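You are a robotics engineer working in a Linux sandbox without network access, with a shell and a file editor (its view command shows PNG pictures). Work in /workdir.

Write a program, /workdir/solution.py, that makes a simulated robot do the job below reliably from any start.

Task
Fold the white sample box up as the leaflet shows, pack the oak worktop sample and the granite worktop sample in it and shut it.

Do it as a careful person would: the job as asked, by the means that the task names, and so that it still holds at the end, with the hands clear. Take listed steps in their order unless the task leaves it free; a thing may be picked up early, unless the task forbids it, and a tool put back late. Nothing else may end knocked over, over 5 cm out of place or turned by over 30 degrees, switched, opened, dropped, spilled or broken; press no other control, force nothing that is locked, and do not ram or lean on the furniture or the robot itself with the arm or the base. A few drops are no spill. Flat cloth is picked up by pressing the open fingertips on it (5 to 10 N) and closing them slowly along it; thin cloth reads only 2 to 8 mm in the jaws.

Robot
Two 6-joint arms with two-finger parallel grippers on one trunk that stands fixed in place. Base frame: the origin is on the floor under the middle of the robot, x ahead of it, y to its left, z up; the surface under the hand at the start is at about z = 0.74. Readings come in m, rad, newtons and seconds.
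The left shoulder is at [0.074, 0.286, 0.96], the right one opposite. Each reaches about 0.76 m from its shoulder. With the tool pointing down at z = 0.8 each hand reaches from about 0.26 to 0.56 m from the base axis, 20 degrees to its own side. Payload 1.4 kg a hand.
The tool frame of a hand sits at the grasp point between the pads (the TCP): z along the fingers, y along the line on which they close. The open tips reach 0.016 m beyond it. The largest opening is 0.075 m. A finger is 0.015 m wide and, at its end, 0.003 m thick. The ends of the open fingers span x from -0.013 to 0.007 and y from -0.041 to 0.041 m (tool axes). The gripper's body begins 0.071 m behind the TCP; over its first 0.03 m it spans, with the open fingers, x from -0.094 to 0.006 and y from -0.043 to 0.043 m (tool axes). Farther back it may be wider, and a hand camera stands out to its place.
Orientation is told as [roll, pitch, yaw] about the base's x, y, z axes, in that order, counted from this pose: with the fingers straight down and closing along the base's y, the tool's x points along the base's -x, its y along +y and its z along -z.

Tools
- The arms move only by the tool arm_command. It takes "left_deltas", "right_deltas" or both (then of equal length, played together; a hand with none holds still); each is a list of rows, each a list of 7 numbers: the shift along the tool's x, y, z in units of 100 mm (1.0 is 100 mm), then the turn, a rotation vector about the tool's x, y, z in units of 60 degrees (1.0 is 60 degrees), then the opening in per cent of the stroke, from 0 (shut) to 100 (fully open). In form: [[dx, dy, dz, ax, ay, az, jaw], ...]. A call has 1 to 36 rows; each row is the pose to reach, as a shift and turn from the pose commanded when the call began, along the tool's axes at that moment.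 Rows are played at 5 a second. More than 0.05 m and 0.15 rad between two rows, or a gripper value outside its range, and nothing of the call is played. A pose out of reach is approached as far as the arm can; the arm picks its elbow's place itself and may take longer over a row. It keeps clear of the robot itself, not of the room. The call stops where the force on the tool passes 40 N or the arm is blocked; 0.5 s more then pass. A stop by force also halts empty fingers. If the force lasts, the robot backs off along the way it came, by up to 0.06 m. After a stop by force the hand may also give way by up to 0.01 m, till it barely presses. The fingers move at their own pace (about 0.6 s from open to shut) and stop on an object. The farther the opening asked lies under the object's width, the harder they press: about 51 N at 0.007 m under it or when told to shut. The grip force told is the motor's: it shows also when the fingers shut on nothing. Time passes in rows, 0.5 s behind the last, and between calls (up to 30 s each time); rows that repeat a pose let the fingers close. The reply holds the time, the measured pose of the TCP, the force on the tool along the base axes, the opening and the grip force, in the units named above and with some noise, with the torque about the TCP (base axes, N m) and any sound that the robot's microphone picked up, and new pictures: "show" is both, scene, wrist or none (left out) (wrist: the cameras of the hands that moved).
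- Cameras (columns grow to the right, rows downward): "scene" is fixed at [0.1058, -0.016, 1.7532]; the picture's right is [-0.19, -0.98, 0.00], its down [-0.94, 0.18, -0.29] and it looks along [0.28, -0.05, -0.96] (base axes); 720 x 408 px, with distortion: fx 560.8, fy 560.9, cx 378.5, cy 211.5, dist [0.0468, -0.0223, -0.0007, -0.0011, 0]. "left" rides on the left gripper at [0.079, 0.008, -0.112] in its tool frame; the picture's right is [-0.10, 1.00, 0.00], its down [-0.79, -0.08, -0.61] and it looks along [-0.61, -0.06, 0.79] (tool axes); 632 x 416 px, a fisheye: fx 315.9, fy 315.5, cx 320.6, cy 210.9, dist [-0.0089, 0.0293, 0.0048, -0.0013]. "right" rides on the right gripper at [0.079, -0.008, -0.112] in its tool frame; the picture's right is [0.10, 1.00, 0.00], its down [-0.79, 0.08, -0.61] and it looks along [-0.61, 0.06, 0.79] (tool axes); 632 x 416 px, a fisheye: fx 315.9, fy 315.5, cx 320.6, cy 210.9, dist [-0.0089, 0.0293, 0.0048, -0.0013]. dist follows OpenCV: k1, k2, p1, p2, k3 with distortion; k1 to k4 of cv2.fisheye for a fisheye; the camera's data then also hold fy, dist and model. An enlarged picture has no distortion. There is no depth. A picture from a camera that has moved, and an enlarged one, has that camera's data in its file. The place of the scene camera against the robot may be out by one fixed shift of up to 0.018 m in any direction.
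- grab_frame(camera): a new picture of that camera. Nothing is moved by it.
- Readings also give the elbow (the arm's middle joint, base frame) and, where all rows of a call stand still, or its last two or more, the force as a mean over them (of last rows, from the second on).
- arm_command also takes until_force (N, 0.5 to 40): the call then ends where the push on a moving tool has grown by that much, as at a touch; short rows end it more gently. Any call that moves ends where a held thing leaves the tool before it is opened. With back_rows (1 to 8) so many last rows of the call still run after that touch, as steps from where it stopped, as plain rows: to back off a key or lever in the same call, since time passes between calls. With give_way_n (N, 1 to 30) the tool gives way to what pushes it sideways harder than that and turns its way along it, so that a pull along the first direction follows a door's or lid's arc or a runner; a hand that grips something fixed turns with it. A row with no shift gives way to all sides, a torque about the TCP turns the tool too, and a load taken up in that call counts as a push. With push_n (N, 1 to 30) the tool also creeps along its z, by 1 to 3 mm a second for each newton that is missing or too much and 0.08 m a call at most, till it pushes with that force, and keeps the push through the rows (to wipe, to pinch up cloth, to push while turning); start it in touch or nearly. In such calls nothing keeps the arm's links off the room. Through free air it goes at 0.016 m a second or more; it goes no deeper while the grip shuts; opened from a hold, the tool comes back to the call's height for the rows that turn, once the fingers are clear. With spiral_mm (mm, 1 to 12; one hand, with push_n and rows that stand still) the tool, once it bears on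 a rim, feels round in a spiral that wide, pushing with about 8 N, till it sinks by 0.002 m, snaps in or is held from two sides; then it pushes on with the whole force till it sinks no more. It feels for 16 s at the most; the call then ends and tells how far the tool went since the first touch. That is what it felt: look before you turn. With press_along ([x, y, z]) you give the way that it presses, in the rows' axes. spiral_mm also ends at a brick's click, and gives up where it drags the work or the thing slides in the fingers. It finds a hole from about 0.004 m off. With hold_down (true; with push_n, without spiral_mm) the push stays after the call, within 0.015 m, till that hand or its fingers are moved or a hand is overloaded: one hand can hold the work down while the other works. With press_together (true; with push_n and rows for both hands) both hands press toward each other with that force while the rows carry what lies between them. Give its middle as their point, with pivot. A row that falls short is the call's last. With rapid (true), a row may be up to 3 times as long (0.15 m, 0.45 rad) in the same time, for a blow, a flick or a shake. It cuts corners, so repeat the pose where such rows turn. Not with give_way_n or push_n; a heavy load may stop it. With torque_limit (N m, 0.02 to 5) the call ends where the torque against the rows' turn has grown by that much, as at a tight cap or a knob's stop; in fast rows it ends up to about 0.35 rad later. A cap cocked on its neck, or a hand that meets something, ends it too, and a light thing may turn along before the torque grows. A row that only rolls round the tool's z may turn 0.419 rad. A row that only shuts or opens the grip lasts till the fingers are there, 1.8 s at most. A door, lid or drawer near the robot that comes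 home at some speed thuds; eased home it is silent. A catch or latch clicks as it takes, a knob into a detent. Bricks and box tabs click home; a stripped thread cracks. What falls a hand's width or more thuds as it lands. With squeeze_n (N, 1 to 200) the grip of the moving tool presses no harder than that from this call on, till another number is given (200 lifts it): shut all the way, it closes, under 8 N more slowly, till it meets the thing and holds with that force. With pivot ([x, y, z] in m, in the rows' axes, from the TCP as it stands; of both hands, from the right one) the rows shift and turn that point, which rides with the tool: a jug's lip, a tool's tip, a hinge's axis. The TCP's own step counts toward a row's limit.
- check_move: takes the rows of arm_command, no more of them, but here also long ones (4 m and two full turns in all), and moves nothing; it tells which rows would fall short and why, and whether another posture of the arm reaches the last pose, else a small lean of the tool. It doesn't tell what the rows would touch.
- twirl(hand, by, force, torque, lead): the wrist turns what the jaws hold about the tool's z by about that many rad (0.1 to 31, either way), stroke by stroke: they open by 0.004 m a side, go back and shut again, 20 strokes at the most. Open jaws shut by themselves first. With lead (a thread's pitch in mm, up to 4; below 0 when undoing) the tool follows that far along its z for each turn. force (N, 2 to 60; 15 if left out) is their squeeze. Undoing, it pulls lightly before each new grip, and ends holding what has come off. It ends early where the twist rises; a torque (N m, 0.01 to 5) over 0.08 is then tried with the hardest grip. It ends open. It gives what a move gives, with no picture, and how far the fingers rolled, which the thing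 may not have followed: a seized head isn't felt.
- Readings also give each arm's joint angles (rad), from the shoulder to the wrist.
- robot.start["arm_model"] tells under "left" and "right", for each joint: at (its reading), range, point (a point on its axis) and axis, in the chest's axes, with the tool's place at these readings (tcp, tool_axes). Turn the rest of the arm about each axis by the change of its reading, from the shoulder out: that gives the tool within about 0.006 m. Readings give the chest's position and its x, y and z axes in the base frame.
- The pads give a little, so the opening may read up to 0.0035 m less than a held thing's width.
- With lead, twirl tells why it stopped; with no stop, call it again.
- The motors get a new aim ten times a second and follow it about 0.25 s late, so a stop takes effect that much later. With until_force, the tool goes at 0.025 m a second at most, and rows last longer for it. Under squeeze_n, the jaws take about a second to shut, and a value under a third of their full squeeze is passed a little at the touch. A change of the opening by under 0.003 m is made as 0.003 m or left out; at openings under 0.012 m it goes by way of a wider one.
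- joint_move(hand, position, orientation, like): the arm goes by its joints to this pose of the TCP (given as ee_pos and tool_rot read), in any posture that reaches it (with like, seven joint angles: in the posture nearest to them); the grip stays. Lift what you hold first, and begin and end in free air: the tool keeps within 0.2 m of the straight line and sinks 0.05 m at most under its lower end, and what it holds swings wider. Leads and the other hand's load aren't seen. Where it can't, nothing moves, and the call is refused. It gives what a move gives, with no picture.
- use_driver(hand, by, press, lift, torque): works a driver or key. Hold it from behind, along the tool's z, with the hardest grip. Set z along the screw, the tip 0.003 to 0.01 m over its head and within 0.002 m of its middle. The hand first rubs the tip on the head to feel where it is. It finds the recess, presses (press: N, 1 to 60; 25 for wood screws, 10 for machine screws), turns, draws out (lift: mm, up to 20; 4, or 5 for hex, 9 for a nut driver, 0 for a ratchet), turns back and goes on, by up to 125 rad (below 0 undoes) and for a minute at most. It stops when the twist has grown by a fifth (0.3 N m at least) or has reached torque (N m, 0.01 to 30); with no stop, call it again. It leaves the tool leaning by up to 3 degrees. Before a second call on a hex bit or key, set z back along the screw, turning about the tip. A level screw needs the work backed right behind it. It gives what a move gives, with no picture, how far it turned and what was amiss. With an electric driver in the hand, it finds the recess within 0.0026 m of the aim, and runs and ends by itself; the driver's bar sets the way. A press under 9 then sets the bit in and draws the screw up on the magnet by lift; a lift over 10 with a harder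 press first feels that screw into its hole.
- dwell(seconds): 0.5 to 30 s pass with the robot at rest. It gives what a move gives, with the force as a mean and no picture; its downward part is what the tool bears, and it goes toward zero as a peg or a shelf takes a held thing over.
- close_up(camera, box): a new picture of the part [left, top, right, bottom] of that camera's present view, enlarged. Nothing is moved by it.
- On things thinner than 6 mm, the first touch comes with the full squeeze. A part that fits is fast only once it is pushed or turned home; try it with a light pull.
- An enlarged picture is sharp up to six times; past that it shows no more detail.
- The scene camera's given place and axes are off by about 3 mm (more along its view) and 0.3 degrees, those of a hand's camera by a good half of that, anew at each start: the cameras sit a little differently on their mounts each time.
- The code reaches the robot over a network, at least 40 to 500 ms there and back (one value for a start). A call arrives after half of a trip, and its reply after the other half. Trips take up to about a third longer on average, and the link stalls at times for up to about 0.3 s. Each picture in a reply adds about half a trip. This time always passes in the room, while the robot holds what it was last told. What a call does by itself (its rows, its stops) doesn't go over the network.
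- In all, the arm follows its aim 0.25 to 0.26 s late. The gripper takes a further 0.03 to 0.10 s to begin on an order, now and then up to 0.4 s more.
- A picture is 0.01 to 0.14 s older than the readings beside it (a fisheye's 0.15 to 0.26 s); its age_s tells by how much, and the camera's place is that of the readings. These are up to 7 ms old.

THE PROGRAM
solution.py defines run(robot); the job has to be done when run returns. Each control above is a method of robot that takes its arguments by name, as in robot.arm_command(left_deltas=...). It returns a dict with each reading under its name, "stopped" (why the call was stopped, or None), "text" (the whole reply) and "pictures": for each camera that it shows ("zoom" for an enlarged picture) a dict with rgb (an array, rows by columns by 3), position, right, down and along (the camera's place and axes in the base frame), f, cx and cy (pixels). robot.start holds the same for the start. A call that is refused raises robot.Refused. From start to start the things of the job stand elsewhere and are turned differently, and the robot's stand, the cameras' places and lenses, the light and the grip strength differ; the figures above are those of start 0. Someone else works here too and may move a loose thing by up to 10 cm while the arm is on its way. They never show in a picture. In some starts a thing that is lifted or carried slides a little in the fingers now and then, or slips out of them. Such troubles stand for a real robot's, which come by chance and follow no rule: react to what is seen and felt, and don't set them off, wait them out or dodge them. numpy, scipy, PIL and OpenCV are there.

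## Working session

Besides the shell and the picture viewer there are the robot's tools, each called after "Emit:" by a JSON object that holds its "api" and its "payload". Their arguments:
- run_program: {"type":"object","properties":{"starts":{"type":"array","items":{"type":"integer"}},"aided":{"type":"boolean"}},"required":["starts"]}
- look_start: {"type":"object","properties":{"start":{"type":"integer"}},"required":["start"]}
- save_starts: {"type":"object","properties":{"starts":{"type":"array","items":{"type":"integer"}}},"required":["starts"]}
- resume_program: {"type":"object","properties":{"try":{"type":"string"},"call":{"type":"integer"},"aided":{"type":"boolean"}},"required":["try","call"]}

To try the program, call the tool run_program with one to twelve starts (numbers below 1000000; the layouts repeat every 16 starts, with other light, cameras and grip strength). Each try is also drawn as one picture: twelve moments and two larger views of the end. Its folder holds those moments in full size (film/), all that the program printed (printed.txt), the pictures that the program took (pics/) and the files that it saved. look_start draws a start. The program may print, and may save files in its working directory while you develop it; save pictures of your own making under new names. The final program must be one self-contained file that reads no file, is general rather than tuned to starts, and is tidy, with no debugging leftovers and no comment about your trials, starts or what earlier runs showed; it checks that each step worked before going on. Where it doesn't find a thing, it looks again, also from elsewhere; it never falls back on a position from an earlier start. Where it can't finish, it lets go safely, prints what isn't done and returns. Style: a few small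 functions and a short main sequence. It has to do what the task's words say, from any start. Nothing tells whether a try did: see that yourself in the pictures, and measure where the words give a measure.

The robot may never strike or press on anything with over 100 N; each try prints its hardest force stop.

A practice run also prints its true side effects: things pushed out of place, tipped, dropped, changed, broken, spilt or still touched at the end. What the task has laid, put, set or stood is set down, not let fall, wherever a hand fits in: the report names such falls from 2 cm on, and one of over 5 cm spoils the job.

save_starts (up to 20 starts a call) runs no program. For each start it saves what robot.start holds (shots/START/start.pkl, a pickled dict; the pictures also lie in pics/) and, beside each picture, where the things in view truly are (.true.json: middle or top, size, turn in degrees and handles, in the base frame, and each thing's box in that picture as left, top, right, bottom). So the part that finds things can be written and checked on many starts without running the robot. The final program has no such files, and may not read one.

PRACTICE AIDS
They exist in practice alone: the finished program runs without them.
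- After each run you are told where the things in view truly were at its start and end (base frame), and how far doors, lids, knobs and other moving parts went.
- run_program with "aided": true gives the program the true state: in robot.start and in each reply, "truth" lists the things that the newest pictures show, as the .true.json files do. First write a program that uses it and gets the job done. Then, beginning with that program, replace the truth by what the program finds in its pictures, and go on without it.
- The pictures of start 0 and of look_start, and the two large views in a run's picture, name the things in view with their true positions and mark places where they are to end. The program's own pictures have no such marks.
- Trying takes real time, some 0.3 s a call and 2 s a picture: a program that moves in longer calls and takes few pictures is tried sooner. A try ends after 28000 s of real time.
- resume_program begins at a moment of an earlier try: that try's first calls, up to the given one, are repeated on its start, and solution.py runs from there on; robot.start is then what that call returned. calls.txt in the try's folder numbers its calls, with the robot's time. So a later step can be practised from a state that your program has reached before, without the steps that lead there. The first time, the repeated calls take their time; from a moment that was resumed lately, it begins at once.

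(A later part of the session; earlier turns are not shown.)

```bash
cd /workdir; grep -n -E "" runs/168_start156/dbg.txt | cut -d: -f2- | cut -c1-190 | awk '/crease_front|roll_front/{f=1} f' | head -120
```

```text
[256]  plan crease_front left ('inner', (0, -175), (0, 1), -25, -1) 1.53
[258]  align reach_under_front l [ 1.8 -0.7 -0.2] [ 0.1 -0.7 -1.2 -0.   0.3  0.1] err [-14.4   0.5] 1.5
[258]  plan reach_under_front right ('near side', (-127, 10), (1, 0), 0, -1) 1.93
[260]  align take r [0. 0. 0.] [ 2.4  0.8 -0.2 -0.2 -0.  -0.2] err [-14.4   0.5] 1.5
[265]  plan hold right ((0, 215, 3), 15, 0, 90) 1.96
[267]  align hold r [0. 0. 0.] [ 1.4  0.8 -1.1 -0.8  0.2 -0.1] err [-13.4   0.5] 1.5
[276] see front=48/44 top=39/45* moved [-1.3  2.1 -0.2] err [-16.6   3.6] 1.3 0.87 0.99
[276]  plan roll_front left (0, -1) 1.96
[277]  plan hold right ((0, 215, 3), 15, 0, 0) 1.96
[279]  align hold r [ 0.2 -1.1  0. ] [-0.1 -0.5 -0.3  0.2 -0.   0. ] err [-16.5   2.4] 1.3
[280]    hold r [ -3.6 218.2   0.8] aim [ -0. 215.   3.] F [ 0.4 -0.4 15.6] o 0.0
[281]    peek  err [-16.5   2.4] 1.3 
[283]  align roll_front l [-1.9 -1.9 -0.1] [-0.  -0.1 -0.9  0.2 -0.2  0. ] err [-18.4   0.6] 1.2
[284]    roll_front l [ -3.2 -83.6  20.7] aim [ -0.  -82.7  23.6] F [ 2.1 -1.6  3.6] o 46.4
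[285]    peek  err [-18.4   0.6] 1.2 top=77.0 front=90.6 inner=5.6 nfe=93.7 ffe=94.5
[286] STOP stopped in row 9 (left hand): the held thing left the tool; the commanded pose is now the  ['move', 'play', 'play']
[287]    roll_front l [ -3.6 -78.1  23.5] aim [  0.  -78.   24.4] F [-0.5 -5.2  8.1] o 30.0
[288]    peek  err [-18.4   0.6] 1.2 top=98.0 inner=37.8 nfe=91.8 ffe=91.8 ns=90.6 fs=90.7
[289]    roll_front l [ -3.5 -79.   23.3] aim [  0.  -78.   24.4] F [-2.5 -8.   7.8] o 23.4
[290]    peek  err [-18.4   0.6] 1.2 inner=58.0
[291]    roll_front l [ -3.2 -76.   23.9] aim [  0.  -78.   24.4] F [ 2.  -3.4  4. ] o 17.5
[292]    peek  err [-18.4   0.6] 1.2 top=83.0 inner=79.8
[293] STOP stopped in row 4 (right hand): the force on the tool passed its limit at 40 N (the reading ['move', 'play', 'play']
[293]    drive_tabs l [ -6.7 -74.8  40.8] F [-0.1 -0.7 -0.6] o 9.0
[294]    peek  err [-18.4   1.6] 1.2 inner=109.0 top=71.1 nfe=89.6 ffe=89.6 ns=89.2 back=-1.1 fs=88.4
[294] !! roll the front wall over and lock it: stopped in row 4 (right hand): the force on the tool passed its limit at 40 N (the readings are from after the stop); the commanded pose is now
[304] see front=53/52 top=49/56* inner=66/59* moved [1.3 3.9 0. ] err [-17.1   2.4] 1.2 0.93 0.96
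[307] see top=49/56* inner=67/59* moved [ 0.8 -0.1 -0.1] err [-16.2   2.3] 1.1 0.89 0.96
[307]  plan roll_front left (0, -1) 1.96
[308]  plan hold right ((0, 215, 3), 15, 0, 0) 1.96
[310]  align hold r [-0.3  0.2  0.1] [ 0.2 -0.1 -0.2  0.2 -0.  -0.1] err [-16.5   2.5] 1.2
[311]    hold r [ -5.3 220.5   0.7] aim [  0. 215.   3.] F [ 0.4 -0.5 17. ] o 0.0
[312]    peek  err [-16.5   2.5] 1.2 
[314]  align roll_front l [-1.5 -2.4 -0.2] [-0.3  0.2 -1.1  0.  -0.1  0. ] err [-18.    0.2] 1.0
[315]    roll_front l [ -4.9 -87.2  16.5] aim [  0.  -82.7  23.6] F [-0.3 -1.5  4.5] o 47.2
[316]    peek  err [-18.    0.2] 1.0 inner=61.4 top=58.1 front=63.4 nfe=90.2 ffe=91.4 fs=90.1
[317]    roll_front l [ -4.6 -80.4  34. ] aim [ -0.  -78.   24.4] F [-1.9 -8.2 12.9] o 34.7
[318]    peek  err [-18.    0.2] 1.0 inner=123.0 top=-0.3 front=82.5 nfe=97.4 ffe=97.9 ns=92.0 fs=92.1
[319]    roll_front l [ -5.1 -80.5  18.7] aim [ -0.  -78.   24.4] F [-1.  -5.5  3.2] o 23.4
[320]    peek  err [-18.    0.2] 1.0 inner=109.8 front=90.6 top=52.5 nfe=91.7 ffe=91.5 ns=90.2 fs=89.9
[321] STOP stopped in row 8 (left hand): the held thing left the tool; the commanded pose is now the  ['move', 'play', 'play']
[322]    roll_front l [ -4.6 -79.3  16.9] aim [ -0.  -78.   24.4] F [ 1.5 -1.1 -0.9] o 13.7
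[323]    peek  err [-17.    0.2] 1.0 inner=116.3 top=57.0 nfe=90.0 ffe=90.0
[324]    drive_tabs l [ -4.2 -76.4  18.7] aim [  0.  -73.5  23. ] F [ 1.1  1.3 -0.1] o 8.6
[325]    peek  err [-18.    0.2] 1.0 inner=119.7 top=59.7
[326]    drive_tabs l [ -8.2 -77.1  10.1] aim [  0.  -73.5  11. ] F [-0.  -0.1 27.2] o 8.6
[327]    peek  err [-18.    0.2] 1.0 inner=118.6 top=61.0
[328]    drive_tabs l [ -7.5 -72.9  31.1] aim [-10.7 -76.9  26.2] F [1.3 0.9 4.2] o 16.8
[329]    peek  err [-18.    0.2] 1.0 inner=109.6 front=89.3 top=58.5
[330]    drive_tabs l [ -4.4 -75.2  19.6] aim [  0.  -73.5  23. ] F [ 1.5  0.  -2. ] o 9.0
[331]    peek  err [-18.    0.2] 1.0 inner=118.1 front=90.4 top=61.4 lid=1.2
[332]    drive_tabs l [ -7.  -76.3  -1. ] aim [  0.  -73.5  11. ] F [ 1.1  0.7 21.1] o 9.0
[333]    peek  err [-18.    0.2] 1.0 inner=115.0 lid=0.1 top=64.8
[334]    drive_tabs l [ -8.5 -73.9  18.7] aim [ -9.6 -76.1  15.1] F [-0.  -0.5  4.1] o 17.2
[335]    peek  err [-18.    0.2] 1.0 inner=110.3 top=62.4
[336]    drive_tabs l [ -4.3 -75.4  19.1] aim [  0.  -73.5  23. ] F [ 1.1  2.2 -3.2] o 9.0
[337]    peek  err [-18.    0.2] 1.0 inner=116.9 lid=7.3 back=-4.2
[338]    drive_tabs l [ -6.4 -76.9  -0.7] aim [  0.  -73.5  11. ] F [ 0.3  0.9 21.9] o 8.6
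[339]    peek  err [-18.    0.2] 1.0 lid=0.0 top=63.9 back=-0.0
[340]    drive_tabs l [ -8.  -72.9  18.9] aim [ -9.1 -76.6  15.4] F [-0.2 -0.8  2.7] o 16.8
[341]    peek  err [-18.    0.2] 1.0 inner=109.4 top=61.0
[342]    drive_tabs l [-47.9 -79.4  35.7] aim [ -6.4 -73.9  54. ] F [-8.2  4.   0.2] o 13.7
[343]    peek  err [-1.  -8.8] -21.0 inner=122.2 top=53.5 front=90.5 lid=6.0 flap=1.4 back=-4.6
[344]    drive_tabs l [-51.8 -82.   24.2] aim [ -6.4 -73.9  54. ] F [-6.2  7.   8.1] o 14.0
[345]    peek  err [-1.  -8.8] -21.0 inner=119.9 top=59.3 lid=1.4 back=-1.8
[346]    lift_off l [-64.1 -69.   95.6] aim [-52.5 -79.1 110.2] F [ -1.2   7.5 -10. ] o 9.0
[347]    peek  err [10.  -6.8] -24.0 lid=12.3 flap=7.2 back=-12.4
[348]    lift_off r [ 23.5 201.7  91.8] aim [ 25.1 202.   93.9] F [-2.2  0.4 -2. ] o 0.0
[349]    peek  err [  5.  -23.8] -31.0 lid=1.7 flap=1.0 back=0.4
[355] see front=49/52 top=89/27* inner=-1/70* moved [-23.4  19.6  26.8] err [-16.4   0.8] 0.7 0.89
[358] see top=89/27* inner=21/70* moved [0.5 2.3 0.2] err [-15.9   3.1] 0.9 0.92 0.91
[358]  plan slide_box left ('near side', (-122, 30), (1, 0), 0, 1) 1.96
[360]  align take l [-2.7 -1.4  0.1] [ 0.4 -0.3 -0.3 -0.1  0.1 -0.1] err [-18.6   1.7] 1.0
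[366] see top=90/27* inner=22/69* moved [ 1.7 -1.6  0.3] err [-16.3   4.4] 1.3 0.85 0.89
[366]  plan roll_front left (0, -1) 1.96
[367]  plan hold right ((0, 215, 3), 15, 0, 0) 1.96
[369]  align hold r [-0.2 -1.4 -0.1] [ 0.1 -0.4 -0.9  0.4  0.   0. ] err [-16.4   3.1] 1.2
[370]    hold r [ -5.  219.8   0.2] aim [  0. 215.   3.] F [ 0.6 -1.5 15.6] o 0.0
[371]    peek  err [-16.4   3.1] 1.2 
[373]  align roll_front l [-0.7 -3.1 -0.3] [ 0.4 -0.5  0.1  0.2 -0.  -0.1] err [-17.1   0. ] 0.9
[374]    roll_front l [ -3.3 -85.2  16.7] aim [  0.  -82.7  23.6] F [ 1.1 -1.5  4. ] o 46.8
[375]    peek  err [-17.1   0. ] 0.9 inner=81.7 top=37.1 front=67.7 nfe=91.6 ffe=90.1 ns=88.8 fs=88.6
[376] STOP stopped in row 10 (left hand): the held thing left the tool; the commanded pose is now the ['move', 'play', 'play']
[377]    roll_front l [ -4.5 -79.9  16.6] aim [  0.  -78.   24.4] F [-4.6 -5.2  4.4] o 30.4
[378]    peek  err [-17.1  -1. ] 0.9 inner=104.0 front=87.6 top=44.8 nfe=89.4
[379]    roll_front l [ -4.6 -81.   16.2] aim [  0.  -78.   24.4] F [-2.1 -6.3  2.6] o 23.4
[380]    peek  err [-17.1  -1. ] 0.9 inner=108.8 front=90.5 top=54.9
[381] STOP stopped in row 2 (left hand): the held thing left the tool; the commanded pose is now the  ['move', 'play', 'play']
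[382]    roll_front l [ -4.2 -78.9  15.4] aim [  0.  -78.   24.4] F [ 1.9 -1.5 -1.4] o 13.7
[383]    peek  err [-16.1   0. ] 0.9 inner=117.2 top=56.3
[384]    drive_tabs l [ -4.4 -75.6  16.7] aim [ -0.  -73.5  23. ] F [ 0.2  0.9 -0.3] o 8.6
[385]    peek  err [-16.1   0. ] 0.9 inner=119.9 top=59.5 lid=1.5 back=-1.5
[386]    drive_tabs l [ -8.7 -75.9   7.6] aim [ -0.  -73.5  11. ] F [ 1.  -0.3 25.9] o 9.0
[387]    peek  err [-16.1   0. ] 0.9 inner=118.4 top=61.1 lid=0.3 back=-0.4
[388]    drive_tabs l [ -8.  -71.4  27.8] aim [-11.2 -75.7  23.7] F [-0.3 -0.6  3.8] o 17.2
[389]    peek  err [-16.1   0. ] 0.9 inner=110.0 front=89.4 top=59.1
[390]    drive_tabs l [ -3.2 -76.   17.4] aim [ -0.  -73.5  23. ] F [ 4.4  1.7 -2.9] o 8.6
[391]    peek  err [-16.1   0. ] 0.9 inner=117.5 lid=1.9 top=62.1
[392]    drive_tabs l [ -7.4 -75.5   6.7] aim [ -0.  -73.5  11. ] F [ 1.1  0.2 26.7] o 8.6
[393]    peek  err [-16.1   0. ] 0.9 lid=0.2
[394]    drive_tabs l [ -8.1 -70.9  22.8] aim [-10.  -75.4  22.8] F [-1.7 -1.7  2.3] o 17.2
[395]    peek  err [-16.1   0. ] 0.9 inner=110.4 top=59.1
[396]    drive_tabs l [ -3.8 -75.2  19.1] aim [ -0.  -73.5  23. ] F [-2.6  0.4 -2.8] o 9.0
[397]    peek  err [-16.1   0. ] 0.9 inner=117.3 lid=6.5 top=62.3 back=-4.2
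[398]    drive_tabs l [ -6.3 -75.4   2.2] aim [ -0.  -73.5  11. ] F [ 0.1  0.3 23.2] o 8.6
[399]    peek  err [-16.1   0. ] 0.9 lid=0.1 back=-0.2
[400]    drive_tabs l [ -7.3 -71.5  21.9] aim [ -9.  -75.2  18.3] F [-0.8 -0.6  2.9] o 16.8
[401]    peek  err [-16.1   0. ] 0.9 inner=110.3 top=59.8
[402]    drive_tabs l [-51.6 -78.8  33. ] aim [ -6.3 -72.4  54. ] F [-4.6  5.4 -0.5] o 13.3
[403]    peek  err [ 3.9 -8. ] -22.1 inner=121.6 top=55.7 lid=6.9 back=-5.7
[404]    drive_tabs l [-55.5 -81.4  21. ] aim [ -6.3 -72.4  54. ] F [-7.3  5.9  8.8] o 13.3
[405]    peek  err [ 3.9 -9. ] -22.1 inner=119.5 top=59.9 lid=0.7 back=-0.9
[406]    lift_off l [-66.5 -67.3  91.4] aim [-56.1 -78.3 107. ] F [  0.1   7.1 -10.4] o 9.0
[407]    peek  err [12.9 -6. ] -25.1 lid=12.8 flap=7.0 back=-12.4
[408]    lift_off r [ 22.8 201.3  91.4] aim [ 24.2 201.7  93.2] F [ 1.5 -1.2 -2.7] o 0.0
[409]    peek  err [  9.9 -22. ] -31.1 inner=118.5 top=61.1 lid=1.9 flap=1.2 back=-0.1
[415] see front=50/52 top=89/27* inner=-1/70* moved [-31.4  24.8  27.6] err [-17.5   1.8] 0.5 0.90
[418] see top=89/27* inner=20/70* moved [0.5 2.2 0.3] err [-17.   4.] 0.8 0.92 0.90
[418]  plan slide_box left ('near side', (-122, 30), (1, 0), 0, 1) 1.96
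[420]  align take l [-2.8 -0.9  0.1] [ 0.4  0.5 -0.5 -0.1  0.2 -0. ] err [-19.8   3.1] 1.0
```

```bash
cd /workdir; cat src/z_main.py
```

```text
# ------------------------------------------------------------------- the job

def ensure(rig, what, done, action, check, tries=4):
    """Repeat an action till a look shows that it has worked. If that takes long, every other look is from the side."""
    for attempt in range(tries):
        if done():
            return
        try:
            action()
        except Setback as setback:
            print(f'{what}: {setback}; looking again')
            let_go(rig)
        rig.sidelong = attempt in range(tries // 3 + 1, tries, 2)
        check()
        rig.sidelong = False
    if not done():
        raise Unfinished(f'could not {what}')


def slide_box(rig):
    """Grip a standing side and slide the box to the work place."""
    def way():
        return [rig.box.shifted((work_place(rig).place - rig.box.place) * share) for share in np.linspace(0, 1, 4)]

    sides = [(name, PANELS[name].outward[0]) for name in ('near side', 'far side') if rig.box.angles[name] > 70]
    option = choose(option for (name, s), arm in itertools.product(sides, rig.arms)
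                    for option in grip_options(arm, way(), name, [(122 * s, y) for y in (30, 0, 50, -30)], (-s, 0)))
    park(option.arm.other)
    take(option, {}, 38)
    path = [grip_goal(shape, *option.choice).but(rows=4) for shape in way()[1:]]
    option.arm.move(*path, Goal(rows=2))
    if option.arm.opening() > 1:
        rig.box = way()[-1]
    option.arm.move(*letting_go(path[-1]))


def drag_blank(rig):
    """Press on the blank, which has no side to grip yet, and drag it a little towards or away from the robot."""
    arm = rig.arms[int(rig.box.at(0, 60, 0)[1] < 0)]
    way = np.array([np.sign(work_place(rig).place[0] - rig.box.place[0]), 0, 0])
    park(arm.other)
    hold(arm, [(-30, 60, 3), (-50, 60, 3), (-50, 20, 3)], 16, arm.side * rig.box.lid_side)
    arm.move(arm.aim.moved(0.032 * way).but(push=arm.aim.push + 6 * way, rows=10), Goal(push=arm.aim.push, rows=3))
    lift_off(arm)
    inspect(rig, {})


def has_standing_side(box):
    return max(box.angles['near side'], box.angles['far side']) > 74


def tidy_up(rig):
    """Clear the samples out of the way and bring the box to the work place, once it can be gripped."""
    def placed():
        x, y, yaw = rig.box.place - work_place(rig).place
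        return np.hypot(x, y) < 0.014 and abs(yaw) < 4.5

    if not has_standing_side(rig.box):
        return
    for name in list(rig.samples):
        ensure(rig, f'move the {name} sample aside', lambda: not in_the_way(rig, rig.samples[name]),
               lambda: carry_sample(rig, name, side_spots), lambda: find_samples(rig, [name]))
    ensure(rig, 'slide the box within reach', placed, lambda: slide_box(rig), lambda: inspect(rig, {}))


NUDGES = 0, -0.025, 0.025, -0.045, 0.045


def at_work_place(rig, action):
    """Do an action with the box at the work place or, if it cannot be reached there, a little off it."""
    for _ in NUDGES:
        tidy_up(rig)
        try:
            return action()
        except OutOfReach as failure:
            rig.nudge = NUDGES[(NUDGES.index(rig.nudge) + 1) % len(NUDGES)]
            if not isinstance(failure, NoWay):
                raise
        let_go(rig)
        if not has_standing_side(rig.box):
            drag_blank(rig)
    raise NoWay('no way to reach it')


def fold(rig, what, action, least, ranges, *expected, tries=4, slack=0):
    """Repeat an action till the folds have their least angles; ranges tell what the folds may come to.

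    Folds that come within the slack of these angles get three more tries and then pass.
    """
    def repeat(short, tries):
        ensure(rig, what, lambda: all(rig.box.angles[name] >= angle - short for name, angle in least.items()),
               lambda: at_work_place(rig, action), lambda: inspect(rig, ranges, *expected), tries)

    rig.nudge = 0
    repeat(slack, tries)
    with contextlib.suppress(Unfinished):
        repeat(0, 3)
    repeat(slack, tries)


def fold_up(rig, name):
    fold(rig, f'fold the {name} up', lambda: lever(rig, name), {name: CREASES[name.split()[-1]].least},
         {name: (0, 110)}, *({name: angle} for angle in (15, 35, 60, 85)), tries=20, slack=6)


def fold_sides(rig):
    """Begin with the side that is easier to reach where the box happens to lie."""
    def trouble(where):
        try:
            return plan_stroke(rig, f'{where} side', 0).cost - rig.box.angles[f'{where} side']
        except NoWay:
            return np.inf

    def stand_up(name):
        with contextlib.suppress(NoWay):
            if rig.box.angles[name] > 36:
                return press_side(rig, name)
        lever(rig, name)

    for where in sorted(('near', 'far'), key=trouble):
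        side, ears = f'{where} side', (f'{where} front ear', f'{where} back ear')
        fold_up(rig, side)
        fold(rig, f'stand the {side} upright', lambda: stand_up(side), {side: 85},
             {side: (10, 100), **dict.fromkeys(ears, (-36, 4))}, {side: 88, **dict.fromkeys(ears, -16)},
             tries=7, slack=8)


def fold_ears(rig, end):
    for name in (f'near {end} ear', f'far {end} ear'):
        fold(rig, f'fold the {name} in', lambda: fold_ear(rig, name), {name: 79},
             {name: (-30, 110)}, {name: 87}, slack=9)


def fold_front(rig):
    """Fold the ears in and roll the wall over them. A wall that has sprung back needs only to be rolled again."""
    def rolled():
        return rig.box.angles['front'] > 74

    def roll():
        if rig.box.angles['inner'] < 30:
            fold_ears(rig, 'front')
            fold(rig, 'raise the front wall', lambda: crease_front(rig), {'front': 33, 'top': 33},
                 {'front': (0, 70), 'top': (0, 72)}, CURLED, tries=6)
        at_work_place(rig, lambda: (lock_front if rolled() else roll_front)(rig))

    def look():
        inspect(rig, {'front': (10, 94), 'top': (10, 94)}, LOCKED, SPRUNG, CURLED)
        if rolled():
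            rig.box = rig.box.folded(LOCKED)
        else:
            inspect(rig, {'inner': (0, 80)})

    ensure(rig, 'roll the front wall over and lock it', lambda: rig.clicked and rolled(), roll, look, 6)


def fold_lid_edges(rig):
    """Fold the wings and the flap, then once more any wing that the work beside it has bent back."""
    def fold_edge(name):
        rig.near_wing_due = name == 'near wing'
        fold_up(rig, name)
        rig.near_wing_due = False

    for name in (*WINGS, 'flap'):
        fold_edge(name)
    inspect(rig, dict.fromkeys(WINGS, (40, 100)))
    for name in WINGS:
        if rig.box.angles[name] < 84:
            fold_edge(name)


def fold_box(rig):
    fold_sides(rig)
    fold_front(rig)
    fold_ears(rig, 'back')
    fold_lid_edges(rig)
    ranges = {'back': (0, 70), 'lid': (-4, 30)}
    fold(rig, 'lift the lid', lambda: lift_lid(rig), {'back': 14}, ranges, {'back': 19})
    fold(rig, 'raise the back wall', lambda: raise_back(rig), {'back': 28}, ranges, {'back': 35})


def pack_samples(rig):
    def carry(name):
        at_work_place(rig, lambda: carry_sample(rig, name, box_spots))

    for name in ('oak', 'granite'):
        ensure(rig, f'pack the {name} sample', lambda: name in rig.packed, lambda: carry(name),
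               lambda: check_packing(rig, name), 6)


def shut_box(rig):
    """Shut the lid till it is seen to stay down and to hide the oak, as an open box has much the same outline."""
    def shut():
        return rig.box.angles['back'] > 74 and rig.box.angles['back'] + rig.box.angles['lid'] > 172

    def look():
        ranges, sprung = {'back': (10, 80), 'lid': (0, 80), 'flap': (-10, 100)}, {'back': 50, 'lid': 43, 'flap': 68}
        views = inspect(rig, {**ranges, 'back': (10, 94), 'lid': (0, 100)}, sprung, SHUT)
        if rig.box.angles['back'] > 74 and not shut():
            rig.box = rig.box.folded(SHUT)
            views = inspect(rig, {'lid': (60, 100)})
        if shut() and spot_inside('oak', views[0], rig.box.folded(sprung))[0] > 0.55:
            rig.box = rig.box.folded(sprung)
            inspect(rig, ranges)
        elif shut() and wing_shows(rig.box, views):
            raise Unfinished('a wing of the lid is left outside')

    ensure(rig, 'shut the lid', shut, lambda: at_work_place(rig, lambda: shut_lid(rig)), look, 6)


def run(robot):
    rig = Rig(robot)
    try:
        survey(rig)
        find_samples(rig, ('oak', 'granite'))
        fold_box(rig)
        pack_samples(rig)
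        shut_box(rig)
        print('The box is folded, packed and shut.')
    except (Unfinished, Setback) as trouble:
        print(f'Not finished: {trouble}.')
        let_go(rig)
    with contextlib.suppress(Setback):
        park(*rig.arms)
```

```bash
cd /workdir; cat src/d_arm.py; cat src/h_touch.py
```

```text
# ------------------------------------------------------------------ the arms

class Goal(namedtuple('Goal', 'point R jaw push rows tip', defaults=(None, None, None, None, 1, None))):
    """A place for a point of the tool (tip), the tool's axes, the opening, the force to press
    with and the least number of rows. What is left out stays as it was, but a push ends."""

    @property
    def tcp(self):
        return self.point - self.R @ self.tip

    def but(self, **changes):
        return self._replace(**changes)

    def moved(self, shift):
        return self.but(point=self.point + shift)

    def up(self, height):
        return self.moved(UP * height)

    def back(self, distance):
        return self.moved(-self.R[:, 2] * distance)


Command = namedtuple('Command', 'p R jaw')


def tool_axes(angles):
    return Rotation.from_euler('xyz', angles).as_matrix() @ DOWN


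class Arm:
    """One arm, with the corrections that make its readings agree with its camera."""

    def __init__(self, rig, name):
        self.rig, self.name, self.side = rig, name, 1 if name == 'left' else -1
        self.calibration = np.zeros(18)     # joint offsets, shift and turn of the base, and of the camera
        self.fix = np.zeros(6)              # shift and turn that hold near the present pose
        self.sense = np.zeros(6)            # the way each joint last moved
        self.command = Command(*self.reading(), OPEN)
        self.aim, self.in_doubt = None, False

    @property
    def other(self):
        return next(arm for arm in self.rig.arms if arm is not self)

    def reading(self):
        return np.array(self.rig.last[self.name + '_ee_pos']), tool_axes(self.rig.last[self.name + '_tool_rot'])

    def opening(self):
        return self.rig.last[self.name + '_opening'] / MM

    def joints(self):
        q = inverse(self.side, *self.reading())
        if q is None:
            a, s = self.rig.last[self.name + '_joint angles'], self.side
            q = np.array([-s * a[0], a[1], a[3] - np.pi / 2, a[4], s * (a[5] - np.pi / 2), -s * a[6]])
        return q

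    def chain(self, q=None):
        return true_chain(self.side, self.calibration, self.joints() if q is None else q)

    def pose(self, tip=TCP):
        chain = self.chain()
        R = rotation(self.fix[3:]) @ chain.R
        return chain.p + self.fix[:3] + R @ tip, R

    def posture(self, p, R):
        """The joint readings at which the tool truly has this pose, or None."""
        base, level = shoulder(self.side), rotation(-self.calibration[9:12])
        q = inverse(self.side, base + level @ (p - self.fix[:3] - self.calibration[6:9] - base),
                    level @ rotation(-self.fix[3:]) @ R)
        return q - self.calibration[:6] if q is not None and joint_room(q - self.calibration[:6]) > 0 else None

    def strength(self, goal):
        """About the hardest that the tool can press down at a goal."""
        q = self.posture(goal.tcp, goal.R)
        if q is None:
            return 0
        J = jacobian(self.chain(q), goal.tcp)
        return 0.185 / np.linalg.norm(J / STIFFNESS @ J[2])

    def give(self, goal, q):
        """How far the soft joints must be sent past a posture for the tool to press as a goal says."""
        chain = forward(self.side, q)
        give = goal.push @ jacobian(chain, chain.p + chain.R @ goal.tip) / STIFFNESS
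        return give * min(1, 0.185 / (1e-9 + np.linalg.norm(forward(self.side, q + give).p - chain.p)))

    def command_for(self, goal, previous):
        """The pose to ask for so that the tool gets to a goal in spite of friction and load, and its posture."""
        q = self.posture(goal.tcp, goal.R)
        if q is None:
            raise OutOfReach('a pose is out of reach')
        self.sense = np.where(abs(q - previous) > 3e-4, np.clip((q - previous) / 0.002, -1, 1), self.sense)
        return Command(*forward(self.side, q + STICTION * self.sense + self.give(goal, q))[:2], goal.jaw), q

    def rows(self, *goals):
        start = self.aim or Goal(*self.pose(), self.command.jaw, np.zeros(3), 1, TCP)
        rows, q = [], self.joints()
        for goal in goals:
            kept = start.but(push=np.zeros(3))
            goal = Goal(*(old if new is None else new for old, new in zip(kept, goal)))
            turn = rotation_vector(goal.R @ start.R.T)
            count = int(np.ceil(max(goal.rows, np.linalg.norm(goal.point - start.point) / 0.02,
                                    np.linalg.norm(turn) / 0.1, np.linalg.norm(goal.push - start.push) / 5) - 1e-6))
            for share in np.arange(1, count + 1) / count:
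                between = Goal(*(a + (b - a) * share for a, b in zip(start, goal)))
                command, q = self.command_for(between.but(R=rotation(turn * share) @ start.R), q)
                rows.append(command)
            start = goal
        self.aim = start
        return rows

    def move(self, *goals, **options):
        self.rig.play({self: self.rows(*goals)}, **options)

    def relax(self):
        """Take the place that the hand has got to as its aim; returns a goal that ends its push."""
        push = self.aim.push if self.aim else np.zeros(3)
        self.aim = Goal(*self.pose(), self.command.jaw, push, 1, TCP)
        return self.aim.but(push=None, jaw=None, rows=3)

    def swing(self, q):
        """Go to a posture by the joints."""
        p, R = forward(self.side, q)[:2]
        like = [-self.side * q[0], q[1], 0, q[2] + np.pi / 2, q[3], self.side * q[4] + np.pi / 2, -self.side * q[5]]
        self.rig.call('joint_move', hand=self.name, position=p.tolist(), like=[float(a) for a in like],
                      orientation=Rotation.from_matrix(R @ DOWN).as_euler('xyz').tolist())
        self.command = Command(p, R, self.command.jaw)

    def outline(self):
        """Clouds of points whose hulls cover the fingers and the rest of the hand."""
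        p, R = self.pose()
        fingers = [(FINGER + [0, self.opening() * MM / 2, 0]) * [1, s, 1] for s in (1, -1)]
        return [points @ R.T + p for points in fingers + [corners(block[None]) for block in PALM]]

    def camera(self, picture):
        """Place and axes of the camera in the tool frame, as the robot tells them."""
        p, R = self.reading()
        return R.T @ (picture['position'] - p), R.T @ np.c_[picture['right'], picture['down'], picture['along']]

    def look(self):
        picture = self.rig.call('grab_frame', camera=self.name)['pictures'][self.name]
        self.fix = np.zeros(6)
        mount = self.camera(picture)
        eye, axes, pivot = true_camera(self.side, self.calibration, self.joints(), mount)
        view = View(picture, eye, axes, pivot, self.outline()[:3] + self.other.outline())
        view.joints, view.mount = self.joints(), mount
        return view


def true_chain(side, calibration, q):
    chain, base, tilt = forward(side, q + calibration[:6]), shoulder(side), rotation(calibration[9:12])
    points = (np.vstack([chain.p, chain.points]) - base) @ tilt.T + base + calibration[6:9]
    return Chain(points[0], tilt @ chain.R, points[1:], chain.axes @ tilt.T)


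def true_camera(side, calibration, q, mount):
    p, R = true_chain(side, calibration, q)[:2]
    return p + R @ (mount[0] + calibration[12:15]), R @ rotation(calibration[15:]) @ mount[1], p


def short_steps(start, rows):
    """Rows (a command for each arm) cut up so that none is too long for the robot."""
    steps = []
    for row in rows:
        turns = [rotation_vector(b.R @ a.R.T) for a, b in zip(start, row)]
        count = int(np.ceil(max(1, *(np.linalg.norm(b.p - a.p) / 0.048 for a, b in zip(start, row)),
                                *(np.linalg.norm(turn) / 0.145 for turn in turns))))
        steps += [[Command(a.p + (b.p - a.p) * share, rotation(turn * share) @ a.R, b.jaw)
                   for a, b, turn in zip(start, row, turns)] for share in np.arange(1, count + 1) / count]
        start = row
    return steps


def delta(start, to):
    shift, turn = start.R.T @ (to.p - start.p) * 10, rotation_vector(start.R.T @ to.R) * 3 / np.pi
    return [*shift.tolist(), *turn.tolist(), float(np.clip(100 * to.jaw / OPEN, 0, 100))]


class Rig:
    """The robot, and what is known of the things on the table."""

    def __init__(self, robot):
        self.robot, self.last = robot, robot.start
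        self.arms = Arm(self, 'left'), Arm(self, 'right')
        self.box = None
        self.samples, self.packed = {}, {}
        self.table_edge, self.table_sides, self.leaflet = 0.1, {-1: -0.5, 1: 0.5}, (0.52, -0.5, 0.5)
        self.bare = np.zeros(PLAN.shape[:2], bool)
        self.clicked, self.near_wing_due, self.sidelong, self.nudge = False, False, False, 0
        self.low_strokes = {name: [] for name in NAMES}

    @property
    def lid_arm(self):
        return self.arms[self.box.lid_side < 0]

    @property
    def front_arm(self):
        return self.lid_arm.other

    def call(self, tool, **arguments):
        try:
            reply = getattr(self.robot, tool)(**arguments)
        except self.robot.Refused as refusal:
            raise Setback(f'refused: {refusal}') from None
        if 'left_ee_pos' in reply:
            self.last = reply
        self.clicked |= bool(re.search(r'heard.*click', reply['text']))
        return reply

    def play(self, paths, pressing=False, carrying=False, **options):
        """Play the arms' rows together. A stop is a setback unless the hand is meant to press hard."""
        todo = [[paths[arm][min(i, len(paths[arm]) - 1)] if arm in paths else arm.command for arm in self.arms]
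                for i in range(max(map(len, paths.values())))]
        moving, slips = list(paths), 0
        while todo:
            rows = short_steps([arm.command for arm in self.arms], todo)
            now, todo = rows[:36], rows[36:]
            deltas = {arm.name + '_deltas': [delta(arm.command, row[k]) for row in now]
                      for k, arm in enumerate(self.arms) if arm in moving}
            reply = self.call('arm_command', show='none', **deltas, **options)
            stop, short = reply['stopped'] or '', 'out of reach' in reply['text']
            for arm, command in zip(self.arms, now[-1]):
                halted = stop or short and arm in moving
                arm.command = Command(*arm.reading(), command.jaw) if halted else command
            if 'left the tool' in stop and not carrying and slips < 4:
                todo = rows[max(0, int(re.search(r'row (\d+)', stop)[1]) - 2):]
                moving, slips, options = self.arms, slips + 1, {}
            elif stop or short:
                for arm in self.arms if stop else moving:
                    arm.aim = None
                if pressing:
                    return
                raise Setback(stop) if stop else OutOfReach('a pose is out of reach')


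# ---------------------------------------------------- holding and gripping card

def leading(R, way):
    """The point of the shut fingertips that comes first when they move this way."""
    return TIP + np.clip(8 * R.T @ way, -1, 1) * [8, 3, 0] * MM


def finger(R, way, opening):
    """The tip of the finger that lies this way from the other."""
    return TIP + [0, np.sign(R[:, 1] @ way) * opening / 2 * MM, 0]


def touch_down(goal, force):
    """Goals that bring the tool gently down on a place and press there."""
    return goal.up(8 * MM), Goal(), goal.up(-5 * MM).but(rows=3), Goal(), goal.but(push=-UP * force, rows=3)


def hold(arm, spots, force, away, leans=(15, 25, 35, 0), busy=None, steady=False, spins=(0, 90, 180, 270)):
    """Press the box down at one of the spots with the shut fingers, the hand leaning away along its y."""
    rig, points = arm.rig, obstacles(arm.rig)

    def pose(spot, lean, heading, spin):
        way = about(UP, heading) @ rig.box.way(0, away, 0)
        R = frame(-UP * cos(lean) - way * sin(lean), way) @ about(UP, spin)
        return Goal(rig.box.at(*spot), R, 0, tip=leading(R, -UP))

    def options():
        for choice in itertools.product(spots, leans, (0, -30, 30, -60, 60), spins):
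            goal, (spot, lean, heading, _) = pose(*choice), choice
            cost = spots.index(spot) / 20 + abs(lean - leans[0]) / 150 + abs(heading) / 300
            cost += max(0, 1.5 * force - arm.strength(goal)) / 10
            yield Option(arm, choice, cost, [(goal.up(0.07), points), (goal, points)])

    choice = choose(options(), body(arm.other) if busy is None else busy).choice
    travel(arm, pose(*choice).up(0.07))
    align(arm, steady)
    goal = pose(*choice)
    arm.move(*touch_down(goal, min(force, 0.65 * arm.strength(goal))))


def lift_off(arm, height=0.07):
    start = arm.relax()
    arm.move(start.but(rows=4), Goal(), start.up(height))


def grip_goal(box, name, spot, into, skew, flip):
    """The pose that grips a panel at a spot, the fingers pointing into it, but for a skew."""
    point, R = box.on(name, *spot)
    way = about(UP, skew) @ [*into, 0]
    return Goal(point, frame(R @ way, R @ np.cross(way, UP) * flip), tip=TCP)


def grip_options(arm, shapes, name, spots, into, skews=(0, -15, 15, -30, 30), cost=lambda skew, flip: abs(skew) / 60):
    """Ways to grip a panel and to keep hold of it while the box goes through these shapes."""
    clouds = [obstacles(arm.rig, box=shape) for shape in shapes]
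    for spot, skew, flip in itertools.product(spots, skews, (1, -1)):
        choice = name, spot, into, skew, flip
        stations = [(grip_goal(shape, *choice), points) for shape, points in zip(shapes, clouds)]
        ends = [(goal.back(0.045), points) for goal, points in (stations[0], stations[-1])]
        yield Option(arm, choice, cost(skew, flip) + spots.index(spot) / 20, ends + stations)


def take(option, angles, jaw, steady=False):
    """Grip the card as planned, bringing it to these angles; returns the grip's pose as a function of the folds."""
    arm = option.arm

    def pose(angles):
        return grip_goal(arm.rig.box.folded(angles), *option.choice)

    def astride():
        return pose(angles).but(point=(pose(angles).point + pose({}).point) / 2, jaw=jaw)

    start = astride().back(0.045)
    travel(arm, start.up(0.04) if start.R[2, 2] > -0.8 else start)
    align(arm, steady)
    arm.move(astride().back(0.045), astride().but(rows=3), Goal(), pose(angles).but(jaw=0, rows=3), Goal(rows=3))
    if arm.opening() < 1:
        raise Setback('the fingers missed the card')
    return pose


def letting_go(goal, jaw=32):
    """Goals that open the fingers and draw them off the card."""
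    return Goal(jaw=jaw), Goal(rows=2), goal.back(0.048)


def let_go(rig):
    """After a setback: end all pushes, open the fingers and draw the hands back."""
    for arm in rig.arms:
        if parked(arm):
            continue
        start = arm.relax()
        for goals in ((start, Goal(jaw=OPEN * (arm.opening() > 1)), Goal(rows=3)),
                      (start.back(0.04).up(0.01),), (start.back(0.04).up(0.06),)):
            with contextlib.suppress(Setback):
                arm.move(*goals, squeeze_n=200)
```

```bash
cd /workdir; sed -n '288,296p' runs/168_start156/calls.txt | cut -c1-600; cat runs/168_start156/printed.txt | cut -c1-400 | head -20; cat runs/167_start108/printed.txt | cut -c1-400 | head; cat dev/h3.py
```

```text
288 976.9 s grab_frame
289 979.0 s arm_command
290 979.2 s grab_frame
291 981.7 s arm_command
292 982.0 s grab_frame
293 983.9 s arm_command
294 984.1 s grab_frame
295 986.8 s arm_command
296 988.2 s arm_command
[596] END could not roll the front wall over and lock it
fold the near side up: stopped in row 5 (right hand): the force on the tool passed its limit at 40 N (the readings are from after the stop); the commanded pose is now the measured one; looking again
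fold the near side up: stopped in row 3 (left hand): the force on the tool passed its limit at 40 N (the readings are from after the stop); the commanded pose is now the measured one; looking again
raise the front wall: stopped in row 7 (left hand): the force on the tool passed its limit at 40 N (the readings are from after the stop); the commanded pose is now the measured one; looking again
fold the far front ear in: the fingers missed the card; looking again
fold the far front ear in: the fingers missed the card; looking again
Not finished: could not raise the front wall.
FROM=('165_start82',491);ASSIST=False
def main(rig):
    pack_samples(rig);shut_box(rig);print('done');park(*rig.arms)
```

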